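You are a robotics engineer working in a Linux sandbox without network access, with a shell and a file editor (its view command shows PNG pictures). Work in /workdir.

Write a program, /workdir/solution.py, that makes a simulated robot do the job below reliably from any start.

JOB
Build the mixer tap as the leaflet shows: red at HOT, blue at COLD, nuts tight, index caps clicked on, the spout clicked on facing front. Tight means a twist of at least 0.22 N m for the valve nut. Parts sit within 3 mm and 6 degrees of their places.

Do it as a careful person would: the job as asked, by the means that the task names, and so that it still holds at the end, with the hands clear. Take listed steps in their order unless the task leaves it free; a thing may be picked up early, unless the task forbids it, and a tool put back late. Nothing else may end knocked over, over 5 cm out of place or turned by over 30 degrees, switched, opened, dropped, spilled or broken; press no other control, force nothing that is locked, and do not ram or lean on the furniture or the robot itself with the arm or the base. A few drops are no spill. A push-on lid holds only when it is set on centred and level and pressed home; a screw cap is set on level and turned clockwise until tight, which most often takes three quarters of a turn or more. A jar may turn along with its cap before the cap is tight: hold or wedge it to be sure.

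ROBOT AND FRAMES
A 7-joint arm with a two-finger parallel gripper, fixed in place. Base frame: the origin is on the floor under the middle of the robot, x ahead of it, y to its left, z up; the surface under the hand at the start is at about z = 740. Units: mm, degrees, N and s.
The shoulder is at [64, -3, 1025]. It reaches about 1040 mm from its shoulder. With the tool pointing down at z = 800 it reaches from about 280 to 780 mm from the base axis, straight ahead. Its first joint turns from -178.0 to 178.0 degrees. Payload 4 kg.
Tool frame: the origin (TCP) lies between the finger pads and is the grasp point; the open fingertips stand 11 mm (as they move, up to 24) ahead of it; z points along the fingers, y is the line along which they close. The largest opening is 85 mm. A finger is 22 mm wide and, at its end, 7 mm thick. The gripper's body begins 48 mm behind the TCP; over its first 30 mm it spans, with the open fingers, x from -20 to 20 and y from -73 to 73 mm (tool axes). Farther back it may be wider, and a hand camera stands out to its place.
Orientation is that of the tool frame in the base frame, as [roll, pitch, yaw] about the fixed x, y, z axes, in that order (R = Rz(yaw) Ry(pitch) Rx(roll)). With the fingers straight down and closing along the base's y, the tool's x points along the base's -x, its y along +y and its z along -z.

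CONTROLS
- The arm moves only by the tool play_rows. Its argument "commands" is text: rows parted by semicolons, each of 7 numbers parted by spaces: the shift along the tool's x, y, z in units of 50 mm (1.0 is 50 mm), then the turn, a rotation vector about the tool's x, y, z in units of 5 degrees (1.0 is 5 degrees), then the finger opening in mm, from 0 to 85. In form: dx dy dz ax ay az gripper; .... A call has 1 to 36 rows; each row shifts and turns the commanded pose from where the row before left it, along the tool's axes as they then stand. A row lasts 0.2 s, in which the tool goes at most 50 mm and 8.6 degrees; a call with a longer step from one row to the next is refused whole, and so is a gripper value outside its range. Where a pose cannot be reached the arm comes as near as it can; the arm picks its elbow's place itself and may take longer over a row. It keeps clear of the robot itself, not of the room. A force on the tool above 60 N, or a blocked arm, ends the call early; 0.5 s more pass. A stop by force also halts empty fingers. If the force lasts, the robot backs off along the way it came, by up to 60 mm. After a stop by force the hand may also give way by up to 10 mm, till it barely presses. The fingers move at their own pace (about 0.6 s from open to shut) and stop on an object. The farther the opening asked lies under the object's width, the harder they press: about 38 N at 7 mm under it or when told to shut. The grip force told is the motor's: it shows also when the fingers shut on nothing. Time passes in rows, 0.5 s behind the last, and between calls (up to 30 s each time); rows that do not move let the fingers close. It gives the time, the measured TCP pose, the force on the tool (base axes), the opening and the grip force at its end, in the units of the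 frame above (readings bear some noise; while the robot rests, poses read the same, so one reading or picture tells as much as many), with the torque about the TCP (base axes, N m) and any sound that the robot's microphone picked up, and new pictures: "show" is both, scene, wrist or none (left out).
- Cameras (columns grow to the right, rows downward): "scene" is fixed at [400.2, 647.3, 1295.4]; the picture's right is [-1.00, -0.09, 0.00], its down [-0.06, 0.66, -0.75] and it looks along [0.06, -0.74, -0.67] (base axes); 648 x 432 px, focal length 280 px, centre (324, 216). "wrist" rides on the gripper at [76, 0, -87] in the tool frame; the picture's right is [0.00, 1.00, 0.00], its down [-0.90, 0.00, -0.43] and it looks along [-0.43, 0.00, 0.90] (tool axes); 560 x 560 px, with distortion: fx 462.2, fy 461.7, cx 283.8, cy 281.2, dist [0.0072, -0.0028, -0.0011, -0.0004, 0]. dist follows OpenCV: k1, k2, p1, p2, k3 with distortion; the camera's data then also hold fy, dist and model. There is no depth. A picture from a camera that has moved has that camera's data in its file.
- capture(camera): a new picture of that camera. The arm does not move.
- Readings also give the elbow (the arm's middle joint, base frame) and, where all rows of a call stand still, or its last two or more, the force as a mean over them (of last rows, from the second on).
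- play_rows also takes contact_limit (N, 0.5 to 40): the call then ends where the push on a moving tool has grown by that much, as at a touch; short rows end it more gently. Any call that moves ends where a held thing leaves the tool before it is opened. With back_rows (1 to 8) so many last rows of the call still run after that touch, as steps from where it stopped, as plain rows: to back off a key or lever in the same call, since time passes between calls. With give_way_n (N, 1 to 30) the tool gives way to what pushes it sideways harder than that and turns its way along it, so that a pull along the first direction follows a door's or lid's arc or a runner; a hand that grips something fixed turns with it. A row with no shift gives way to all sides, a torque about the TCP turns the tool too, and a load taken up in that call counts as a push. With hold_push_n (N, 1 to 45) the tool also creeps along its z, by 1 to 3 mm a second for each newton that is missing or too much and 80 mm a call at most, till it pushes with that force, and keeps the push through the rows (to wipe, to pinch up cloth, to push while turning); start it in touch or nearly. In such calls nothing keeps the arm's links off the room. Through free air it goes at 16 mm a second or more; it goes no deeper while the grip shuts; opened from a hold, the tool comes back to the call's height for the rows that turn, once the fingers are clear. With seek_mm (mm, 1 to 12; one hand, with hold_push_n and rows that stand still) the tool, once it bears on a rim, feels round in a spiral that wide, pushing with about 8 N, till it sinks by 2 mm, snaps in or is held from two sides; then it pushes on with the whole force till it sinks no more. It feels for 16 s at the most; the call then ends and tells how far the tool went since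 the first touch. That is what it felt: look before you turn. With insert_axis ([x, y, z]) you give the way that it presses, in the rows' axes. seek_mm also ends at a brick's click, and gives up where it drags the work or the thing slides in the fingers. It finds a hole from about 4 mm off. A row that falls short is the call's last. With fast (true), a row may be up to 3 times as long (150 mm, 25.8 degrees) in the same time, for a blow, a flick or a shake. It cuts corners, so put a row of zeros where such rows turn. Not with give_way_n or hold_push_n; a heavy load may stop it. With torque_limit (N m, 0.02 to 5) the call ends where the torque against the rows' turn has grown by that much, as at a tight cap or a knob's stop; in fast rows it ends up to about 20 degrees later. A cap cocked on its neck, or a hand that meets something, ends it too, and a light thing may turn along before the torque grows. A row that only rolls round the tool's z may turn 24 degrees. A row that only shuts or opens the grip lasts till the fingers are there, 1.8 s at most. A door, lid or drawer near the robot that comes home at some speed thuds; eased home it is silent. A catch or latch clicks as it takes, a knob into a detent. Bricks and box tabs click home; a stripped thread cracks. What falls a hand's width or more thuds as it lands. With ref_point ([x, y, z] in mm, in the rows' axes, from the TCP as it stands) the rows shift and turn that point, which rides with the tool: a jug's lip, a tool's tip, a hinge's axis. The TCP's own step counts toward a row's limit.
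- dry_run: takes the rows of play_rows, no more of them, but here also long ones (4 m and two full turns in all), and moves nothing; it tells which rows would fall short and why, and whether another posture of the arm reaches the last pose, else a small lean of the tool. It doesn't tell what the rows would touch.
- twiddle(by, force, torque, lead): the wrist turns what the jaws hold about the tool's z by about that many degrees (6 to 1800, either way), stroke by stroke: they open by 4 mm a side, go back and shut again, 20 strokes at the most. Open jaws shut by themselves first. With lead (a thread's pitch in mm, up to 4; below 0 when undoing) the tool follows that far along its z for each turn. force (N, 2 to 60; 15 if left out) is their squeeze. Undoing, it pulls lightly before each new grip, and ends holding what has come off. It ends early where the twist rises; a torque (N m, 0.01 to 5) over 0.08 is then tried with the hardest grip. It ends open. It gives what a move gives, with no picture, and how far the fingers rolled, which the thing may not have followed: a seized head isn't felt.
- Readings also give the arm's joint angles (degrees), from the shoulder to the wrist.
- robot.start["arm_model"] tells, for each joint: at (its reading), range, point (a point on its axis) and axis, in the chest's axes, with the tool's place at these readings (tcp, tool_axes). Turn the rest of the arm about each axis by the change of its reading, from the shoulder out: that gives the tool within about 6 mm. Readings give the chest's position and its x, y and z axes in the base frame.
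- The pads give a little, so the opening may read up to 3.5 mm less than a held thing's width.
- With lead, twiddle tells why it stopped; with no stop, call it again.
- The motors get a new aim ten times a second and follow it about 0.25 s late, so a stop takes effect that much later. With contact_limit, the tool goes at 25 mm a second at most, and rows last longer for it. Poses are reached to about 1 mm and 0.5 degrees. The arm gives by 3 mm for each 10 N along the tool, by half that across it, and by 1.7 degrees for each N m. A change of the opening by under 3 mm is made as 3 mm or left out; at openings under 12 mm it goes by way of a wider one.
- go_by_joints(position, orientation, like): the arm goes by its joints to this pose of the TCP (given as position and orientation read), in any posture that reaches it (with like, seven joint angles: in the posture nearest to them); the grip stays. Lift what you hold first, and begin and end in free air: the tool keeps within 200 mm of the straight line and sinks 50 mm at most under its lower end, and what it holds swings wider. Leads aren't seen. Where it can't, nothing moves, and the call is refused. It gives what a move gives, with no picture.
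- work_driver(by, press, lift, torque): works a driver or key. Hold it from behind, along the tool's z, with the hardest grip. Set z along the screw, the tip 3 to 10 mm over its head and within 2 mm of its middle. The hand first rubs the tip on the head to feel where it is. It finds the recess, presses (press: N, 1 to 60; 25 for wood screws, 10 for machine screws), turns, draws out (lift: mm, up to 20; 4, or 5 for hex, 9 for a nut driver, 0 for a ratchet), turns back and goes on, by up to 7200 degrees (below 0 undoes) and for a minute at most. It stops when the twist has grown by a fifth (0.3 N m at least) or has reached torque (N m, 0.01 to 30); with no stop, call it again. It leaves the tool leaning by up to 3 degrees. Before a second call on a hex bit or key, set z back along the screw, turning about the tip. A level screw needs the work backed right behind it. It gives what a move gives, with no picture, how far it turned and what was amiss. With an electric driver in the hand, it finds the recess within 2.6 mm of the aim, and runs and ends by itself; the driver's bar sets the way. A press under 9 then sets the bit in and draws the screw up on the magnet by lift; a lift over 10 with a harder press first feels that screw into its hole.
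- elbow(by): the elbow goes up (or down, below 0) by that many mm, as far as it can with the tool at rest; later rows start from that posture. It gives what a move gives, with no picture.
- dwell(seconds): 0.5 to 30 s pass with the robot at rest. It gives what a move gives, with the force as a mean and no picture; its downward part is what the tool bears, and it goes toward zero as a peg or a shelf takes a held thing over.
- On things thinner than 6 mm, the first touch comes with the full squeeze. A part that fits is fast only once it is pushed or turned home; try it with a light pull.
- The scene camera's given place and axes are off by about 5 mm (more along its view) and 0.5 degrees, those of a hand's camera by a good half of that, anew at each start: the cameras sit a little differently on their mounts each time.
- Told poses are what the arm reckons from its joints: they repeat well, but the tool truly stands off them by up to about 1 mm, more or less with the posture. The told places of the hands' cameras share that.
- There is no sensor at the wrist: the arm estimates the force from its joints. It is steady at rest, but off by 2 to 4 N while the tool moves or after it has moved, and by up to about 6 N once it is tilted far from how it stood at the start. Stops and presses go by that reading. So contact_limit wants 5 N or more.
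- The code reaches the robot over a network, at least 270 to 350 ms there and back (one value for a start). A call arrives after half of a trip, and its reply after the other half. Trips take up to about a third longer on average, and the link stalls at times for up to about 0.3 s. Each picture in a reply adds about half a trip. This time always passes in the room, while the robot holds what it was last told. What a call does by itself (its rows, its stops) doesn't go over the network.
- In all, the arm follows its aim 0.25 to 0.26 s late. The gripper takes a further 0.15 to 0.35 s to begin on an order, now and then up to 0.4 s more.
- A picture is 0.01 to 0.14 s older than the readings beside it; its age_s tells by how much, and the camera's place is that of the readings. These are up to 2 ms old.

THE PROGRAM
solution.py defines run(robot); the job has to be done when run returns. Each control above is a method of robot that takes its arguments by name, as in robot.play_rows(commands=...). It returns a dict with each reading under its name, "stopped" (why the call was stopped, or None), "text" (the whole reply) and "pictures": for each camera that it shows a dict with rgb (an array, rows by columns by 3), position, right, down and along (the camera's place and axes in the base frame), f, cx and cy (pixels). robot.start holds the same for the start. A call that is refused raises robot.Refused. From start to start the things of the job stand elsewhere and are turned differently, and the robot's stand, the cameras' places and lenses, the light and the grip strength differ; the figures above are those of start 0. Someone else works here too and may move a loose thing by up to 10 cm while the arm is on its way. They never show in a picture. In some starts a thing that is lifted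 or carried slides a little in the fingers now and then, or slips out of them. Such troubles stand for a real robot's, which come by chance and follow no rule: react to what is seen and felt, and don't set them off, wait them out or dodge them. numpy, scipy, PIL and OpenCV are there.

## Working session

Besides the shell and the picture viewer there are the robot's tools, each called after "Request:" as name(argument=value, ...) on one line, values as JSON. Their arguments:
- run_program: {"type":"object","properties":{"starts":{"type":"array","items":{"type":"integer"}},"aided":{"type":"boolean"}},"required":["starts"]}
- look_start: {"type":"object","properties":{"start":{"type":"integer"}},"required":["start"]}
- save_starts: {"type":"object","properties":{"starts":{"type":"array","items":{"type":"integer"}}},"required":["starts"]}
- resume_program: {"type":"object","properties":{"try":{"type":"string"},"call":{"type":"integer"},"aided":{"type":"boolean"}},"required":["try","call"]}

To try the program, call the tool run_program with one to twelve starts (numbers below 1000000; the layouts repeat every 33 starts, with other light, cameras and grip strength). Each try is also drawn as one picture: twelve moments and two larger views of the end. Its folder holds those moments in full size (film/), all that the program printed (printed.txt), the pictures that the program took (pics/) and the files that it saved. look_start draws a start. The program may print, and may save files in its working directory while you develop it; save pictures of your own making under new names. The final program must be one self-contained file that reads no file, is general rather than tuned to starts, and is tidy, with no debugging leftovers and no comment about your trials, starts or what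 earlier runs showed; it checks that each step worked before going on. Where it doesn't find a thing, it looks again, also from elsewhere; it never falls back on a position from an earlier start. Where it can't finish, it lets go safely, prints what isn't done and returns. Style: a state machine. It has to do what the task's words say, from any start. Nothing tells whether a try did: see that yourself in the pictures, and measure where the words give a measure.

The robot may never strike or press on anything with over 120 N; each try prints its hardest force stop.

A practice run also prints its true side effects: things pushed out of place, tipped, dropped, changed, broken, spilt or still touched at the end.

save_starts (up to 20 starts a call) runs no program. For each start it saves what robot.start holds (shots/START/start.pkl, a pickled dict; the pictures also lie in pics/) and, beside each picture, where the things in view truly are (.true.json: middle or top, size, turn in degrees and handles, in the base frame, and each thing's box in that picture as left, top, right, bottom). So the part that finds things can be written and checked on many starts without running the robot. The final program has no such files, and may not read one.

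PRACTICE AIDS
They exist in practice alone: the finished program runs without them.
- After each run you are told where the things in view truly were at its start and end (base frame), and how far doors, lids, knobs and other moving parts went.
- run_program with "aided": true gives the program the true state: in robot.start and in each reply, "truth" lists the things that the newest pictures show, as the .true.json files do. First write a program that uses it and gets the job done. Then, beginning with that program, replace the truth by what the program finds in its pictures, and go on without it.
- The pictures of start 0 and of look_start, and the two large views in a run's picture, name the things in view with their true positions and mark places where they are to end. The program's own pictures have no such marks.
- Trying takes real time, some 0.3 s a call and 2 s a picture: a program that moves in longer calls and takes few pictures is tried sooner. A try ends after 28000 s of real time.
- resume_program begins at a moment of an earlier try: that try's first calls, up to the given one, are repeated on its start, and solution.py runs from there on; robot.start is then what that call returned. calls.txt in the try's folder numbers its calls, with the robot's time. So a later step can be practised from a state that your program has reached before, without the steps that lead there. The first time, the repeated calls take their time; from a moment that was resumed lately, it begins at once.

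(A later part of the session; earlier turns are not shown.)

```bash
cd /workdir; cat src/60_job.py
```

```text
# ---------------------------------------------------------------- the job

TOUCH = 10.0            # N at which a part that is being fitted has met something
BUMP = 14.0             # N at which the moving hand has met something
MOST_PUSH = 32.0        # N on a part that has to click
MOST_TORQUE = 1.0       # N m on a part that is being aimed
MOST_TWIST = 6.0        # degrees by which a handle or the spout may stand askew
MOST_SETBACKS = 20      # in one step
SURVEY_HEIGHT = 450.0
# The spots that are photographed, in the plate's frame, and the slant of the view; glare spoils any one view.
SURVEY = ([(-130, y, 0) for y in (330, 110, -110, -330)] + [(150, y, 0) for y in (-330, -110, 110, 330)]
          + [(110, y, 24) for y in (240, 0, -240)] + [(-130, y, -21) for y in (-240, 0, 240)]
          + [(x, y, 10) for y in (600, -600) for x in (-160, 60)])
# Poses from which the camera is calibrated on the tap: x, y, height, heading and lean in the plate's frame.
CALIBRATION_POSES = [(-60, 0, 190, 0, 40), (0, 0, 210, 0, 0), (0, 0, 210, 95, 0), (0, 90, 160, 90, 0),
                     (0, 0, 210, -95, 0), (0, -90, 160, -90, 0)]


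class Job:
    """The state machine. Each state is a method that returns the next state, or None at the end."""

    def __init__(self, robot):
        self.robot = robot
        self.hand, self.arm, self.world = Hand(robot), Kinematics(robot.start), World()
        self.planner = Planner(self.arm, self.world)
        self.mount = np.zeros(6)
        self.outlooks = []      # the poses from which the bench is surveyed
        self.views = []         # what they showed at first
        self.suspects = []      # where a lost part may be, and how it seems to lie
        self.todo = list(STEPS)
        self.setbacks = 0
        self.part = None        # the part of the present step, where it last stood
        self.access = None      # the hand's way to it
        self.hold = None        # how it sits in the hand, while it does
        self.turned = False     # whether it has been tightened or aimed since it was fitted
        self.next_check = None  # the state that checks it, once it is on the tap

    @property
    def kind(self):
        return self.todo[0][0]

    @property
    def station(self):
        return self.todo[0][1]

    def run(self):
        state = self.seek_tap
        while state:
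            try:
                state = state()
            except (Dropped, Trouble, ValueError, ArithmeticError, self.robot.Refused) as problem:
                state = self.setback(problem)
        for kind, station in self.todo:
            print(f"Not done: {kind.name} ({station})")

    def count_setback(self, problem):
        print(f"{self.kind.name} ({self.station}): {problem}" if self.todo else problem)
        self.setbacks += 1

    def setback(self, problem):
        """Chooses the state in which to go on after something went wrong."""
        self.count_setback(problem)
        self.suspects = []
        if isinstance(problem, Dropped) and self.hold:
            over_its_place = apart(self.foot(), self.world.station(self.station)) < 12
            self.hold = None
            if over_its_place:
                self.count_in()
        if self.setbacks > MOST_SETBACKS + 3:
            return self.let_go
        return self.set_down if self.hold else self.withdraw

    def count_in(self):
        self.part = self.world.seated(self.kind, self.station)
        if self.kind is SPOUT:
            self.part.yaw = self.access.heading - self.access.hold.spin
        self.world.fitted.append(self.part)
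        self.turned, self.next_check = False, self.check_spout if self.kind is SPOUT else self.check

    # ------------------------------------------------------------ moving and looking

    def guarded(self, pose, step=10.0, rest=1):
        if self.hand.move(pose, step, rest, contact_limit=BUMP):
            raise Trouble("the hand was stopped on its way")

    def within_reach(self, pose):
        return self.arm.eased(pose) or pose

    def retreat(self, pose, step=10.0):
        self.hand.move(self.within_reach(pose), step, 2)

    def close_on(self, width, tolerance=2.5):
        self.hand.grip(0)
        if abs(self.hand.gap - width) > tolerance:
            raise Trouble(f"the fingers closed to {self.hand.gap:.0f} mm, not on it")

    def travel(self, goal):
        """Goes to a pose over whatever stands on the bench. Once risen, it plans anew from how the joints stand."""
        hand = self.hand
        if goal is None or not self.planner.reaches(goal):
            raise Trouble("the place is out of reach")
        if apart3(hand.aim, goal) < 3 and angle_between(hand.aim, goal) < 2:
            return
        spheres = np.vstack([hand_spheres(hand.gap)] + ([self.hold.spheres()] if self.hold else []))
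        straight = bool(self.hold) and self.hold.kind is SPOUT
        while True:
            across, joints = self.planner.route(hand.aim, hand.joints, goal, spheres, straight)
            if apart3(across[0], hand.aim) < 0.5:
                break
            self.guarded(across[0])
        stopped = hand.play(across[1:]) if joints is None else hand.swing(across, joints)
        if stopped:
            if stopped != OUT_OF_REACH:
                self.planner.floor = max(across[0][0][2], across[-1][0][2]) + 90
            raise Trouble("the arm was stopped on its way")
        if apart3(hand.aim, goal) > 0.5:
            self.guarded(goal, rest=2)

    def look(self, pose=None):
        if pose is not None:
            self.travel(pose)
        picture = self.robot.capture(camera="wrist")["pictures"]["wrist"]
        return View(picture, self.hand.pose, self.hand.gap, self.mount)

    def look_down(self, spots, height=SURVEY_HEIGHT, slant=0.0):
        """Views of these spots on the bench, as far as the arm reaches."""
        self.hand.grip(85)
        poses = [self.planner.view(spot, height, slant) for spot in spots]
        return [self.look(pose) for pose in poses if pose]

    def look_closely(self, part):
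        """Unhindered views of a part from up to four sides; along its axis where it lies on its side."""
        planner, middle = self.planner, part.spots.mean(0)
        blocks = self.world.blocks(without=Thing(part.foot, 0, part.kind))
        facing = self.arm.azimuth(middle)
        first = bearing(part.axes[:, 2]) if 30 < part.tilt < 150 else facing + 40
        distance = 400 if part.kind is SPOUT else 260
        poses = []
        for heading in sorted(first + np.arange(0, 360, 90), key=lambda heading: wrap(heading - facing)):
            tries = [planner.view(middle, distance + back, slant, heading + aside)
                     for back, slant in ((0, 27), (60, 12)) for aside in (0, 30, -30)]
            poses += [pose for pose in tries if pose and planner.sees(pose, middle, blocks)][:1]
        poses += [planner.view(middle, distance + 80, slant) for slant in (30, 15, 0)[len(poses):]]
        self.hand.grip(85)
        return [self.look(pose) for pose in poses if pose]

    def look_at_stand(self):
        """The spout, if it is on its stand."""
        stand = self.world.stand
        views = self.look_down([stand.point([0, ARCH, 0])], 420, 20)
        return views and spout_on_stand(views, stand)

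    def reach_for(self, part):
        """Chooses the upright hand's way to a part on the tap, and returns the poses on it."""
        self.access = self.planner.access(Hold.planned(part.kind, 0), part)
        if not self.access:
            raise Trouble("there is no room for the hand above it")
        return self.planner.ends(self.access, part.place)

    def foot(self):
        """Where the held part's foot is."""
        position, rotation = self.hand.pose
        return position + rotation @ self.hold.foot

    # ------------------------------------------------------------ states: getting to know the bench

    def seek_tap(self):
        """Sweeps over the bench, first towards the robot's front, till two sockets show the tap's labels."""
        start, sockets = self.arm.azimuth(self.robot.start["position"]), []
        for radius, swing in itertools.product((560, 700, 630), (0, -20, -40, -60, -80, -100, 20, 40, 60, 80)):
            spot = self.arm.shoulder + about_z(start + swing * np.copysign(1, start)) @ [radius, 0, 0]
            for view in self.look_down([at_height(spot, BENCH)], 480, 18):
                for socket in find_sockets(view):
                    for tap in [plate_between(socket, other) for other in sockets
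                                if abs(apart(socket, other) - 2 * SOCKET_Y) < 8]:
                        for side in [hot_side(closer, tap) for closer in self.look_down([tap.place], 480, 18)]:
                            if side:
                                self.world.tap, self.world.hot_side = tap, side
                                return self.survey
                    sockets.append(socket)
        print("The tap was not found.")
        return None

    def survey(self):
        """Photographs the bench round the tap and finds the tall things in the arm's way."""
        world = self.world
        self.outlooks = [pose for x, y, slant in SURVEY
                         if (pose := self.planner.view(world.tap.point([x, y, 0]), SURVEY_HEIGHT, slant))]
        self.views = [self.look(pose) for pose in self.outlooks]
        world.leaflet = find_leaflet(self.views, world.tap)
        for spot in ((125, -60, 0), (125, 60, 0), (125, -180, 0), (125, 180, 0)):
            world.stand = world.stand or find_stand(self.look_down([world.tap.point(spot)], 420, 20), world.tap)
        if not world.stand:
            raise Trouble("the spout's stand was not found")
        world.loose = [world.stand]
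        return self.calibrate

    def calibrate(self):
        """Measures the tap and the camera's mount from all round, then lists the loose parts."""
        world = self.world
        poses = [(world.tap.point(pose[:3]), attitude(world.tap.yaw + pose[3], pose[4])) for pose in CALIBRATION_POSES]
        views = [self.look(pose) for pose in poses if self.planner.reaches(pose)]
        mount, tap, share = calibrate(views + self.views[1:3], world.tap)
        if share < 0.5:
            raise Trouble("the tap does not match its pictures")
        self.mount, world.tap = mount, tap
        for view in self.views:
            view.remount(mount)
        world.leaflet = world.leaflet and fit_leaflet(self.views, world.leaflet)
        world.take_stock(self.views)
        world.upright = [part.place for part in world.loose]
        return self.choose

    # ------------------------------------------------------------ states: one part

    def choose(self):
        """Chooses the part for the present step, and how to grip it."""
        parts = [part for part in self.world.loose if part.kind is self.kind]
        ways = [(access, part) for part in parts
                if self.world.trusts(part) and (access := self.planner.grasp(part, self.station))]
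        if ways:
            self.access, self.part = min(ways, key=lambda way: way[0].cost - 30 * min(way[1].score, SURE))
            return self.approach
        self.suspects = [Fallen.like(part) for part in parts]
        return self.examine if parts else self.search

    def approach(self):
        """Goes to the part and measures its place from close by."""
        part = self.part
        on_stand = self.look_at_stand() if self.kind is SPOUT else None
        self.hand.grip(open_for(self.kind))
        view = self.look(self.planner.ends(self.access, part.place)[0])
        seen = on_stand if self.kind is SPOUT else find_again(view, part)
        if not seen:
            raise Trouble("it is not where it was seen")
        part.place, part.yaw = seen.place, seen.yaw
        self.world.notice(view, 150)
        self.access.heading = min(self.planner.headings(self.access.hold, part),
                                  key=lambda heading: abs(wrap(heading - self.access.heading)))
        return self.grasp

    def grasp(self):
        hand, planned = self.hand, self.access.hold
        _, gate, pose = self.planner.ends(self.access, self.part.place)
        self.planner.misses.append(pose)    # till the fingers have it
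        self.guarded(self.within_reach(backed(gate, 0.6 * LOOK_BACK)))
        self.guarded(gate)
        if self.access.slide.any():
            self.guarded(pose)
        self.close_on(self.kind.width)
        self.planner.misses.pop()
        position, rotation = hand.pose
        foot = planned.foot if self.kind is HANDLE else rotation.T @ (self.part.place - position) * [1, 0, 1]
        self.hold = Hold(self.kind, planned.lean, foot)
        self.world.clear_spot(self.kind, self.part.place)
        hand.move(gate, 6, 0)
        self.retreat(lifted(gate, 45), 8)
        return self.carry

    def carry(self):
        """Brings the part over its place on the tap."""
        self.access = self.planner.placing(self.hold, self.station)
        if not self.access:
            raise Trouble("its place is out of reach")
        self.travel(self.hold.pose(self.planner.hover(self.kind, self.station), self.access.heading))
        return self.fit

    def fit(self):
        """Lowers the part till it rests; where it sticks at the rim, the hand feels for the way in.

        The spout is only set on loosely, to be aimed before it clicks.
        """
        hand, kind = self.hand, self.kind
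        hand.snapped = False
        lowest = self.world.station(self.station, kind.seat + (4 if kind is SPOUT else -10))
        bottom, _ = self.hold.pose(lowest, self.access.heading)
        for width in (5, 8, 12, None):
            hand.shift((bottom - hand.aim[0]) * UP, 2, 0, contact_limit=TOUCH)
            if hand.snapped or self.foot()[2] - BENCH < kind.entry - 4:
                return self.release
            if width:
                hand.seek(width)
        raise Trouble("it does not go on")

    def push_home(self):
        hand = self.hand
        for _ in range(9):
            if hand.snapped or hand.force[2] > MOST_PUSH:
                break
            hand.shift(-3 * UP, 1.5)
        return hand.snapped

    def let_off(self):
        """Opens the hand on a part that has come to rest, and backs it off."""
        self.hand.unload()
        self.hand.grip(open_for(self.kind))
        self.hold = None
        self.retreat(backed(self.hand.aim, LOOK_BACK))

    def release(self):
        self.let_off()
        self.count_in()
        return self.tighten if self.kind is NUT else self.next_check

    def check(self):
        """Feels with the fingertips how high the part sits. A cap that has not clicked is pressed home."""
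        hand, kind, part = self.hand, self.kind, self.part
        above, _, (_, rotation) = self.reach_for(part)
        self.travel(above)
        hand.grip(kind.straddle)
        seated = part.point([0, 0, kind.height + fingertip(kind.straddle) - NUT_TRAVEL * (kind is NUT)])
        if not hand.move((seated + 12 * UP, rotation), 10, 0, contact_limit=TOUCH):
            hand.move((seated - 14 * UP, rotation), 2, 0, contact_limit=TOUCH)
        clicked = not kind.clicks or hand.pose[0][2] > seated[2] - 2.5 and self.push_home()
        excess = hand.pose[0][2] - seated[2]
        hand.move(above, 10)
        if abs(excess) < 2.5 and clicked:
            if kind is NUT and not self.turned:
                return self.tighten
            return self.check_handle if kind is HANDLE else self.advance
        self.count_setback(f"its top is felt {excess:+.0f} mm off its place" if clicked else "it does not click")
        if self.setbacks > MOST_SETBACKS:
            return self.finish
        if kind is NUT and 0 < excess < NUT_TRAVEL + 2:
            return self.tighten
        self.world.fitted.remove(part)
        if excess < -2.5:
            return self.search
        part.place[2] += excess
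        hand.grip(open_for(kind))
        return self.grasp

    def check_handle(self):
        """Looks whether the handle's arms stand square to the plate."""
        part, self.next_check = self.part, self.check_handle
        self.hand.grip(open_for(HANDLE))
        view = self.look(self.reach_for(part)[0])
        part.yaw = fit_upright(arms_outline(), [view], [Thing(part.place, yaw) for yaw in range(0, 90, 2)],
                               (0.5, 0.3, 1.5)).yaw
        twist = self.world.twist(part)
        if abs(twist) < (MOST_TWIST if self.turned else MOST_TWIST / 2):
            return self.advance
        if self.turned:
            self.turned = False
            raise Trouble(f"it stands {twist:+.0f} degrees askew")
        return self.aim

    def check_spout(self):
        """Looks whether the spout is on the tap and which way it faces."""
        hand, part = self.hand, self.part
        hand.grip(85)
        poses = [self.planner.view(part.point([0, ARCH, 80]), 330, 30, self.world.tap.yaw + side) for side in (-50, 50)]
        views = [self.look(pose) for pose in poses if pose] or self.look_down([part.place], 400, 20)
        seen = fit_upright(spout_outline(), views, [Thing(part.place, yaw) for yaw in range(0, 360, 3)], (0.7, 1.5, 2))
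        if seen.score < 0.04:
            self.world.fitted.remove(part)
            raise Trouble("it is not on the tap")
        part.yaw = seen.yaw
        if not hand.snapped:
            return self.aim
        if abs(self.world.twist(part)) < MOST_TWIST:
            return self.advance
        self.count_setback(f"it is locked {self.world.twist(part):+.0f} degrees off the front")
        return self.finish

    def aim(self):
        """Turns a handle square, or the loose spout to the front, where it is pushed down till it clicks."""
        hand, kind, part = self.hand, self.kind, self.part
        access = self.planner.grasp(part)
        if not access:
            raise Trouble("there is no room to turn it")
        above, _, pose = self.planner.ends(access, part.place)
        hand.grip(open_for(kind))
        self.travel(above)
        self.guarded(pose)
        self.close_on(kind.width)
        twist = self.world.twist(part)
        hand.play([access.hold.pose(part.place, access.heading - share * twist)
                   for share in np.linspace(0, 1, 4 + int(abs(twist) / 3))], torque_limit=MOST_TORQUE)
        part.yaw -= twist
        if kind is SPOUT and not self.push_home():
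            raise Trouble("it does not click")
        self.turned = True
        self.let_off()
        return self.next_check

    def tighten(self):
        """Turns the nut down stroke by stroke, till two strokes in a row end at the tight twist."""
        hand, hold = self.hand, Hold.planned(NUT, 0)
        first, length = self.planner.nut_stroke(self.part.place)

        def pose(turned, heading):
            return hold.pose(self.part.place - min(NUT_PITCH * turned / 360, NUT_TRAVEL) * UP, heading)

        hand.grip(open_for(NUT))
        self.travel(lifted(pose(0, first), 60))
        self.guarded(pose(0, first))
        turned, stops = 0.0, 0
        while stops < 2:
            if turned > 2500:
                raise Trouble("it does not screw down")
            self.close_on(NUT.width)
            stopped = hand.play([pose(turned + angle, first - angle) for angle in range(15, length + 1, 15)],
                                torque_limit=NUT_TORQUE)
            stroke = wrap(first - length / 2 - bearing(hand.aim[1][:, 0])) + length / 2
            turned += stroke
            stops = 0 if not stopped else stops + 1 if stroke < 45 else 1
            hand.grip(open_for(NUT))
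            hand.move(pose(turned, first - stroke), 6, 0)
            if stops < 2:
                hand.play([pose(turned, first - angle) for angle in np.linspace(stroke, 0, int(stroke / 20) + 2)[1:]])
                hand.trim()
        self.turned = True
        hand.move(lifted(hand.aim, LOOK_BACK), 10)
        return self.check

    def advance(self):
        """Goes on to the next step. After the last, the handles are looked at again, as they turn at a touch."""
        if self.todo.pop(0)[0] is SPOUT:
            self.todo = [step for step in STEPS if step[0] is HANDLE]
        self.setbacks, self.turned, self.hand.snapped = 0, False, False
        if not self.todo:
            return self.finish
        self.part = self.world.fitted_at(self.kind, self.station)
        return self.check_handle if self.part else self.choose

    # ------------------------------------------------------------ states: a part that has moved or fallen

    def search(self):
        """Photographs the bench again and lists what has changed there and may be the part."""
        world = self.world
        world.loose = [part for part in world.loose if part.kind is not SPOUT or self.kind is not SPOUT]
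        if self.kind is SPOUT and self.look_at_stand():
            world.loose.append(world.stand)
            world.upright.append(world.stand.place)
            return self.choose
        self.hand.grip(85)
        views = [self.look(pose) for pose in self.outlooks]
        spots = world.tap.point([(x, y, 0) for x, y, _ in SURVEY[:8]]) + about_z(100 * self.setbacks) @ [45, 0, 0]
        world.take_stock(views + (self.look_down(spots) if self.setbacks % 3 == 2 else []))
        grid = world.tap.point([[(x, y, 10) for x in range(-400, 421, 3)] for y in range(-860, 861, 3)])
        poses = []
        for place in find_changes(views, self.views, grid)[:6]:
            seeing = [view for view in views if view.sample(view.clear, view.project(place))]
            nearest = sorted(seeing, key=lambda view: apart(view.position, place))[:3]
            poses += [find_pose(self.kind, nearest, place, world.ground)] if nearest else []
        self.suspects = sorted((pose for pose in poses if pose.score > 0.02), key=lambda pose: -pose.score)[:3]
        self.suspects += [Fallen.like(part) for part in world.loose if part.kind is self.kind]
        return self.examine

    def examine(self):
        """Looks closely at where the part may be, to learn whether it is there and how it lies."""
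        world, kind = self.world, self.kind
        if not self.suspects:
            raise Trouble("it is nowhere to be seen")
        guess = self.suspects.pop(0)
        views = self.look_closely(guess)
        part = views and find_pose(kind, views, guess.waist, world.ground, [(guess.foot, guess.axes)])
        if not part or part.score < 0.04:
            world.loose = [other for other in world.loose
                           if other.kind is not kind or apart(other.place, guess.foot) > 6]
            return self.examine
        if kind is RING and part.tilt > 90:
            part = part.flipped()
        world.clear_spot(kind, part.spots)
        standing = Thing(at_height(part.foot, BENCH), bearing(part.axes[:, 0]), kind, 1.0)
        if part.tilt < 6 and part.foot[2] < BENCH + 5 and self.planner.grasp(standing, self.station):
            world.loose.append(standing)
            world.upright.append(standing.place)
            return self.choose
        self.count_setback(f"it cannot be fitted from where it lies, at a tilt of {part.tilt:.0f} degrees")
        self.part = part
        return self.pick_up

    def pick_up(self):
        """Grips a fallen part at a lean from which it can be turned towards upright."""
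        hand, kind = self.hand, self.kind
        grip = self.planner.pick(self.part)
        if not grip:
            return self.drag
        strokes, hold, pose = grip
        self.planner.misses.append(pose)    # till the fingers have it
        hand.grip(kind.girth + 14)
        self.travel(self.within_reach(backed(pose, LOOK_BACK)))
        self.guarded(self.within_reach(backed(pose, 0.5 * LOOK_BACK)))
        if hand.move(pose, 5, 1, contact_limit=TOUCH):
            if apart3(hand.pose, pose) > 5:
                raise Trouble("the hand met something")
            hand.unload()
        self.close_on(kind.girth, 4)
        self.planner.misses.pop()
        position, rotation = hand.pose
        self.hold = hold
        hold.foot[::2] = (rotation.T @ (self.part.foot - position))[::2]
        self.retreat(lifted(hand.aim, 45), 6)
        return self.carry if kind is SPOUT and not strokes else self.set_down

    def drag(self):
        """Draws a part out of a tight spot: nipped end to end, or under the shut fingertips."""
        hand, way = self.hand, self.planner.drag(self.part)
        if not way:
            raise Trouble("the fingers cannot get at it")
        opening, pose, shift = way
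        hand.grip(opening)
        self.travel(backed(pose, 50))
        self.guarded(backed(pose, 12))
        if opening:
            self.guarded(pose, 4)
            hand.grip(0)
        else:
            if not hand.move(lifted(pose, 4), 2, 0, contact_limit=TOUCH):
                hand.shift(-16 * UP, 2, 0, contact_limit=TOUCH)
            hand.move((hand.pose[0] - 2 * UP, pose[1]), 2)
        hand.shift(shift, 4, contact_limit=BUMP)
        hand.grip(opening)
        hand.move(backed(hand.aim, 50), 10)
        self.part.foot = self.part.foot + shift
        self.suspects = [self.part]
        return self.withdraw

    def set_down(self):
        """Sets the held part on a free place, as nearly upright as the hand can, or back on the spout's stand."""
        hand, hold, stand = self.hand, self.hold, self.world.stand
        if self.part is stand:
            self.suspects, pose = [], hold.pose(stand.place, stand.yaw)
        else:
            rest, pose = self.planner.site(hold, self.foot(), self.station)
            self.suspects = [rest]
        self.travel(lifted(pose, 45))
        hand.move(lifted(pose, -8), 2, 0, contact_limit=TOUCH)
        hand.unload()
        return self.withdraw

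    # ------------------------------------------------------------ states: setbacks and the end

    def withdraw(self):
        """Opens the hand and backs it off, to try the step anew or to give up."""
        hand = self.hand
        hand.grip(hand.gap + 14 * bool(hand.opening == 0))
        self.hold = None
        if hand.pose[0][2] < BENCH + 200:
            self.retreat(backed(hand.aim, 50))
        elif hand.pose[0][2] > BENCH + 290 and apart(hand.pose[0], self.arm.shoulder) < HANDY - 100:
            hand.shift(about_z(self.arm.azimuth(hand.pose[0])) @ [50, 0, 0])
        if self.setbacks > MOST_SETBACKS or not self.todo:
            return self.finish
        if not self.world.upright and not self.world.fitted:
            return self.survey if self.world.tap else self.seek_tap
        if any(part is self.part for part in self.world.fitted):
            return self.next_check
        return self.examine if self.suspects else self.search

    def let_go(self):
        """The last resort: lowers whatever the hand holds till it touches, opens and rises."""
        hand = self.hand
        try:
            if self.hold:
                hand.move((at_height(hand.aim[0], BENCH), hand.aim[1]), 4, 0, contact_limit=TOUCH)
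            hand.grip(hand.gap + 14)
            hand.move(backed(hand.aim, LOOK_BACK), 10, contact_limit=BUMP)
        except (Dropped, self.robot.Refused) as problem:
            print(problem)
        return None

    def finish(self):
        """Leaves the hand well clear of the tap."""
        if self.world.tap:
            self.travel(self.planner.view(self.world.tap.place, SURVEY_HEIGHT, 15))
        return None


def run(robot):
    Job(robot).run()
```

```bash
cd /workdir; cat src/50_plan.py
```

```text
# ---------------------------------------------------------------- choosing poses and paths

LOOK_BACK = 75.0        # the hand looks at a part from this far behind the grasp
LEANS = (0, 2, 5, -5, 8, -10, 12, -15, 16, 20, 25, 30, 35, 40, 45, 50)
HANDLE_LEAN = 16        # at more than this the pads ride up on a handle's arms
LEAST_ROOM = 3.0
HANDY = 500.0           # distance from the shoulder at which the hand can lean every way
LOW_LEANS = (-41, 63)   # the hand's range of lean with the fingertips on the bench
SITES = [(x, y, 0) for x in range(-170, 191, 40) for y in range(-340, 341, 40)]
SLIDES = (-20, 20, -45, 45)
DRAGS = [about_z(angle) @ [length, 0, 0] for length in (30, 55, 80) for angle in range(0, 360, 15)]
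# Where a fallen part may come between the pads, best first: how far up from their tips and how far off their middle.
BITES = [(9, 0), (6, 0), (3, 0), (6, 7), (6, -7), (3, 7), (3, -7), (1, 0), (-1, 0)]
IN_PLACE = np.zeros(3), np.eye(3)


@dataclass
class Hold:
    """How a part sits in the hand: its foot in the tool frame, and how the hand leans and heads while it is upright.

    The spout may also be held by its arch, where the tube has bent by some angle.
    """
    kind: Kind
    lean: float
    foot: np.ndarray
    spin: float = 0.0
    bend: float = 0.0

    @classmethod
    def planned(cls, kind, lean):
        """The lowest corner of the fingertips stays at the kind's height, whatever the lean."""
        up = attitude(0, lean).T @ UP
        if kind is SPOUT:
            return cls(kind, lean, -kind.tips * up)
        back = 0 if kind is HANDLE else np.clip(lean / 3, -6, 6)
        on_axis = np.array([-back, 0, fingertip(kind.width)])
        return cls(kind, lean, on_axis - (kind.tips + (PAD_WIDTH / 2 - abs(back)) * abs(up[0])) * up)

    def pose(self, foot, heading):
        """The hand's pose that has the part standing upright on this foot."""
        rotation = attitude(heading, self.lean)
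        return foot - rotation @ self.foot, rotation

    def tilts(self):
        """The tilts at which the hand can set the part on the bench, the least first.

        One that cannot stand on its edge is let go a little past that, to tip onto its foot.
        """
        edge = 78 if self.kind is HANDLE else 90
        tilts = (edge, -edge) if self.kind is SPOUT else (0, edge, -edge, 180)
        return [tilt for tilt in tilts if LOW_LEANS[0] <= wrap(self.lean - tilt) <= LOW_LEANS[1]]

    def spheres(self):
        """The part as spheres in the tool frame, also where it would hang if it slid."""
        blocks = part_blocks(self.kind) + [column(0, 0, self.kind.shape[0][0], 0, -self.kind.slack)]
        beads = np.array([(x, y, z, radius) for x, y, radius, foot, top, *_ in blocks
                          for z in np.linspace(foot + min(radius, 12), max(top - radius, foot + 12), 4)], float)
        to_tool = about_x(-self.bend) @ attitude(self.spin, self.lean)
        return np.column_stack([self.foot + beads[:, :3] @ to_tool, beads[:, 3]])


@dataclass
class Access:
    """A way to a part: the hold, the hand's heading, and how far before or behind the part it comes down."""
    cost: float
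    hold: Hold
    heading: float
    slide: np.ndarray


def backed(pose, distance):
    return pose[0] - distance * pose[1][:, 2], pose[1]


def lifted(pose, distance):
    return pose[0] + distance * UP, pose[1]


def balls(points, radius):
    return np.column_stack([points, np.full(len(points), radius)])


def crowding(room):
    """The cost of passing something this closely."""
    return 300 / np.clip(room, 0.5, 25)


def open_for(kind):
    return max(kind.width + 14, 30)


class Planner:
    """Chooses poses that the arm reaches and paths that keep clear of what stands on the bench."""

    def __init__(self, arm, world):
        self.arm, self.world = arm, world
        self.floor = BENCH      # ways across that are higher than this are tried first
        self.misses = []        # poses in which a grip has failed

    def reaches(self, *poses):
        return all(self.arm.joints(pose) is not None for pose in poses)

    def doubt(self, pose):
        """The cost of a grip that is like those which failed."""
        return 300 * sum(apart3(pose, miss) < 20 and angle_between(pose, miss) < 20 for miss in self.misses)

    @staticmethod
    def sees(pose, point, blocks):
        """Whether no block hides a point from the hand's camera."""
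        camera = pose[0] + pose[1] @ CAMERA_AT
        sight = np.linspace(camera, point + 30 * unit(camera - point), 16)
        return clearance([IN_PLACE], balls(sight, 9), blocks) > 0

    def view(self, target, distance, slant=0.0, heading=None):
        """A free pose whose camera looks at the target, as nearly `slant` degrees from straight down as it can."""
        heading = self.arm.azimuth(target) if heading is None else heading
        spheres, blocks = hand_spheres(85), self.world.blocks()
        for angle in sorted(range(-21, 45, 3), key=lambda angle: abs(angle - slant - 0.5)):
            rotation = attitude(heading, CAMERA_LEAN + angle)
            pose = target - distance * attitude(heading, angle)[:, 2] - rotation @ CAMERA_AT, rotation
            if self.reaches(pose) and clearance([pose], spheres, blocks) > 20:
                return pose
        return None

    def headings(self, hold, thing):
        """The headings from which a part can be gripped: a handle between its arms, the spout across its arch."""
        if thing.kind is SPOUT:
            return [thing.yaw + hold.spin]
        if thing.kind is HANDLE:
            return thing.yaw + np.arange(45, 360, 90)
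        return self.arm.azimuth(thing.place) + np.arange(-130, 131, 6.5)

    def gate(self, pose, slide):
        """Where the hand comes down before it slides to a pose."""
        return self.arm.eased((pose[0] + slide + 6 * UP, pose[1])) if slide.any() else pose

    def ends(self, access, place):
        """The poses on a way in: where the hand looks from, its gate, and where it grips."""
        pose = access.hold.pose(place, access.heading)
        gate = self.gate(pose, access.slide) or pose
        return self.arm.eased(backed(gate, LOOK_BACK)), gate, pose

    def access(self, hold, thing, slides=(0,), rise=0.0):
        """The best way for the open hand to a part and up again, or None. It can rise so far without leaning."""
        spheres, blocks = hand_spheres(open_for(hold.kind)), self.world.around(thing)
        arch = thing.blocks(part_blocks(SPOUT)[3:]) if thing.kind is SPOUT else None
        best = None
        for heading in self.headings(hold, thing):
            pose = hold.pose(thing.place, heading)
            most = clearance([pose], spheres, blocks) if self.reaches(pose, lifted(pose, rise)) else -np.inf
            aside = abs(wrap(heading - self.arm.azimuth(thing.place)))
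            for length in slides if most >= LEAST_ROOM else ():
                slide = about_z(heading) @ [length, 0, 0]
                cost = 0.6 * abs(hold.lean) + 0.03 * aside + 0.3 * abs(length) + self.doubt(pose)
                if best and best.cost < cost + crowding(most):
                    continue
                gate = self.gate(pose, slide)
                look, high = (gate and self.arm.eased(move(gate, LOOK_BACK)) for move in (backed, lifted))
                if not (look and high):
                    continue
                room = clearance(line(gate, pose, 10) + line(gate, look, 12) + line(gate, high, 12), spheres, blocks)
                if arch is not None:
                    room = min(room, clearance(line(look, pose, 10), spheres, arch))
                cost += crowding(room) + 30 * (not self.sees(look, thing.place + hold.kind.height * UP, blocks))
                if room >= LEAST_ROOM and (not best or cost < best.cost):
                    best = Access(cost, hold, heading, slide)
        return best

    def hover(self, kind, station):
        """Where a part's foot is before it is lowered onto its place."""
        return self.world.station(station, self.world.top(station) + max(16, kind.slack + 8))

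    def placing(self, hold, station):
        """The best way to set a held part on its place, or None. A spout that was picked up may go on askew."""
        seated = self.world.seated(hold.kind, station)
        rise = self.hover(hold.kind, station)[2] - seated.place[2]
        twists = (0, -25, 25) if hold.kind is SPOUT and abs(hold.lean) > max(LEANS) else (0,)
        ways = (self.access(hold, Thing(seated.place, seated.yaw + twist, hold.kind), rise=rise) for twist in twists)
        return next(filter(None, ways), None)

    def grasp(self, part, station=None):
        """The best grasp on a part, from which it can also be fitted at the station if one is given; or None.

        Where something overhangs the part, the hand comes down before or behind it and slides in.
        """
        best = None
        for slides in ((0,), SLIDES):
            for lean in (lean for lean in LEANS if part.kind is not HANDLE or lean <= HANDLE_LEAN):
                if best and best.cost < 0.6 * abs(lean) + 17 + 20 * (slides is SLIDES):
                    break
                taking = self.access(Hold.planned(part.kind, lean), part, slides)
                if (taking and (not best or taking.cost < best.cost)
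                        and (not station or self.placing(taking.hold, station))):
                    best = taking
        return best

    @staticmethod
    def grips(part):
        """The grips on a fallen part in which the hand points well down: lean, spin, bend, place and rotation."""
        spout = part.kind is SPOUT
        level = bearing(part.axes[2]) if part.tilt % 180 > 5 else 0
        spins = {SPOUT: (0, 180), HANDLE: (0, 90, 180, 270)}.get(part.kind, level + np.arange(0, 360, 15))
        for bend, spin, lean in itertools.product(range(0, 181 if spout else 1, 30), spins, range(-180, 180, 3)):
            rotation = part.axes @ about_x(-bend) @ attitude(spin, lean)
            if (rotation[2, 2] < -np.cos(np.radians(LOW_LEANS[1])) and abs(rotation[2, 1]) < 0.45 + 0.2 * spout
                    and (not spout or 50 <= abs(lean) <= 130)):
                yield lean, spin * spout, bend, part.foot + part.axes @ on_arch(bend) if bend else part.waist, rotation

    def strokes(self, hold, part):
        """How often a part has yet to be picked up, after this hold, before it is the right way up.

        The spout is fitted straight away if it lay flat, so that its pose in the hand is well known.
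        """
        if part.kind is SPOUT and not hold.bend and abs(part.axes[2, 0]) > 0.999 and self.placing(hold, "middle"):
            return 0
        return min((round(abs(tilt) / 90) for tilt in hold.tilts()), default=9)

    def pick(self, part):
        """The grip on a fallen part that does most to right it: the strokes left, the hold and the pose; or None."""
        kind, best = part.kind, None
        blocks = np.vstack([self.world.blocks(), column(0, 0, 1500, BENCH)])
        shut, opened = hand_spheres(kind.girth), hand_spheres(kind.girth + 14)
        for lean, spin, bend, place, rotation in self.grips(part):
            flank = np.outer(np.linspace(-1, 1, 9), attitude(spin, lean)[2]) * kind.shape[0][1] / 2
            for depth, aside in BITES:
                pose = place + rotation @ [aside, 0, depth - fingertip(kind.girth)], rotation
                back = self.reaches(pose) and self.arm.eased(backed(pose, LOOK_BACK))
                if not back:
                    break
                on_pads = np.mean((np.abs(flank[:, 0] - aside) < PAD_WIDTH / 2 - 1) & (flank[:, 2] < depth - 1))
                if on_pads < 0.3 or clearance([pose], shut, blocks) < 1.8:
                    continue
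                room = clearance(line(back, pose, 15) + [lifted(pose, 20)], opened, blocks[:-1])
                if room < 1.5:
                    continue
                hold = Hold(kind, lean, rotation.T @ (part.foot - pose[0]), spin, bend)
                cost = crowding(room) - 6 * depth + 3 * abs(aside) + 60 * abs(rotation[2, 1]) + 20 * rotation[2, 2]
                cost += sum(0.25 * abs(wrap(lean - tilt) - 10) for tilt in hold.tilts()[:1]) + self.doubt(pose)
                if not best or cost < best[0]:
                    strokes = self.strokes(hold, part)
                    cost += strokes * (40 if kind is SPOUT else 1000)
                    if strokes < 9 and (not best or cost < best[0]):
                        best = cost, strokes, hold, pose
                break
        return best and best[1:]

    def nips(self, part):
        """The poses in which the fingers hold a part end to end, if it lies on its side."""
        length, spheres = part.kind.height, hand_spheres(part.kind.height)
        middle = part.foot + length / 2 * part.axes[:, 2]
        rotations = [attitude(bearing(part.axes[:, 2]) + side, lean)
                     for lean in (0, 15, -15, 30, -30, 45) for side in (90, -90)]
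        poses = [(middle + r @ [aside, 0, depth - fingertip(length)], r)
                 for depth, aside in BITES[:7] for r in rotations]
        return [pose for pose in poses if abs(part.tilt - 90) < 20 and part.kind not in (HANDLE, SPOUT)
                and clearance([pose], spheres, np.array([column(0, 0, 1500, BENCH)])) > 1.8]

    def presses(self, part):
        """The poses in which the shut fingertips rest on a part's top."""
        top = at_height(part.waist, max(spot[2] for spot in part.spots if apart(spot, part.waist) < 26))
        slants = [turn(about_z(side) @ [slant, 0, 0]) for slant in (0, 10, 20, 30, 40, 50)
                  for side in range(0, 360 if slant else 1, 30)]
        return [(top - r @ [*np.clip(-30 * r[2, :2], [-9, -5], [9, 5]), fingertip(0)], r) for slant in slants
                for r in (slant @ attitude(self.arm.azimuth(top) + aside) for aside in range(-150, 151, 30))]

    def drag(self, part):
        """How the fingers can draw a part into the open: their opening, their pose on it and the shift; or None."""
        blocks, spots = self.world.blocks(), balls(part.spots, 0)
        least = min(clearance([IN_PLACE], spots, blocks), 3) - 1

        def openness(shift):
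            place = part.waist + shift
            funnel = np.array([(*(place + height * UP), 22 + 0.3 * height) for height in range(10, 250, 25)])
            beyond = abs(apart(place, self.arm.shoulder) - HANDY) - 200
            return clearance([IN_PLACE], funnel, blocks) - max(beyond, 0) - 0.1 * np.linalg.norm(shift)

        shifts = [shift for shift in sorted(DRAGS, key=openness, reverse=True)
                  if clearance(line(IN_PLACE, (shift, np.eye(3)), 5), spots, blocks) >= least]
        for opening, poses, sink in ((part.kind.height + 12, self.nips(part), 0), (0, self.presses(part), 6)):
            spheres = hand_spheres(opening)
            poses = [pose for pose in poses if self.reaches(pose, backed(pose, 50))
                     and clearance(line(backed(pose, 50), lifted(pose, -sink), 10), spheres, blocks) > 1.5]
            for shift, pose in itertools.product(shifts, poses[:40]):
                end = pose[0] + shift, pose[1]
                path = line(pose, end, 8) + line(end, backed(end, 50), 10)
                if self.reaches(end, path[-1]) and clearance(path, spheres, blocks) > 1.5:
                    return opening, pose, shift
        return None

    def site(self, hold, near, station):
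        """A free place to set a held part down, from which it can be taken further: its rest and the hand's pose."""
        kind, blocks = hold.kind, self.world.blocks()
        spheres = np.vstack([hand_spheres(kind.girth + 14), hold.spheres()])
        spots = sorted(self.world.tap.point(SITES),
                       key=lambda spot: apart(spot, near) + 1.5 * abs(apart(spot, self.arm.shoulder) - HANDY))
        for tilt, spot, aside in itertools.product(hold.tilts(), spots, (0, 45, -45, 90, -90)):
            heading = self.arm.azimuth(spot) + aside
            axes = about_z(heading) @ about_y(tilt) @ about_z(-hold.spin) @ about_x(hold.bend)
            rest = Fallen(kind, np.zeros(3), axes)
            rest.foot = spot - at_height(rest.waist, rest.spots[:, 2].min())
            rotation = attitude(heading, hold.lean - tilt)
            pose = rest.foot - rotation @ hold.foot, rotation
            poses = [pose, lifted(pose, 50), backed(pose, 50)]
            if not self.reaches(*poses) or clearance(poses, spheres, blocks) < 25:
                continue
            if tilt == 0 and self.grasp(Thing(spot, heading, kind), station):
                return rest, pose
            again = tilt and self.pick(rest)
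            if again and (again[0] < round(abs(tilt) / 90) or kind is HANDLE and tilt != 180):
                return rest, pose
        raise Trouble("there is no free place to set it down")

    def route(self, start, joints, goal, spheres, straight=False):
        """The lowest clear way: straight up to one pose, across to another, straight down.

        The way across is that of the joints or, if asked for and the joints can follow, a straight one.
        Returns its poses and, unless it is straight, the joint angles at its end.
        """
        arm, blocks = self.arm, self.world.blocks()
        lofty = np.vstack([blocks, column(0, 0, 1500, BENCH + RED_VALVE.height)])
        least = min(3, clearance([start, goal], spheres, blocks) - 1)
        heights = sorted(BENCH + np.r_[0, 100:420:15, 420:661:30], key=lambda height: max(self.floor - height, 0))

        def raised(pose, height):
            """The pose at this height, or as near to it as the arm reaches."""
            rises = np.arange(height - pose[0][2], 1, -30)
            return next(filter(None, (arm.eased(lifted(pose, rise)) for rise in rises)), pose)

        for least, height in itertools.product((least, least - 15), heights):
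            up, down = raised(start, height), raised(goal, height)
            across, ending = [up] + line(up, down, 6, 2.5), None
            if not (straight and self.reaches(*across)
                    and np.abs(np.diff([arm.joints(pose) for pose in across], axis=0)).max() < 12):
                ending = arm.joints(down, arm.joints(goal))
                across = arm.swing(up, joints if up is start else arm.joints(up, joints), down, ending)
            if (clearance(across, spheres, lofty) >= 14
                    and clearance(line(start, up, 12) + line(down, goal, 12), spheres, blocks) >= least):
                return across, ending
        raise Trouble("there is no clear way for the hand")

    def nut_stroke(self, foot):
        """The heading at which a clockwise stroke on a nut begins, and the stroke's length."""
        hold, spheres = Hold.planned(NUT, 0), hand_spheres(NUT.width + 12)
        blocks = self.world.around(Thing(foot, 0, NUT))
        offsets = np.arange(135, -136, -15)
        poses = [hold.pose(foot, self.arm.azimuth(foot) + offset) for offset in offsets]
        free = [self.reaches(pose, lifted(pose, 60)) and clearance([pose], spheres, blocks) > 6 for pose in poses]
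        runs = [(n, -abs(offsets[i] + offsets[i + n]), i) for n in range(3, 13) for i in range(len(offsets) - n)
                if all(free[i:i + n + 1])]
        if not runs:
            raise Trouble("there is no room to turn the nut")
        n, _, first = max(runs)
        return self.arm.azimuth(foot) + offsets[first], 15 * n
```

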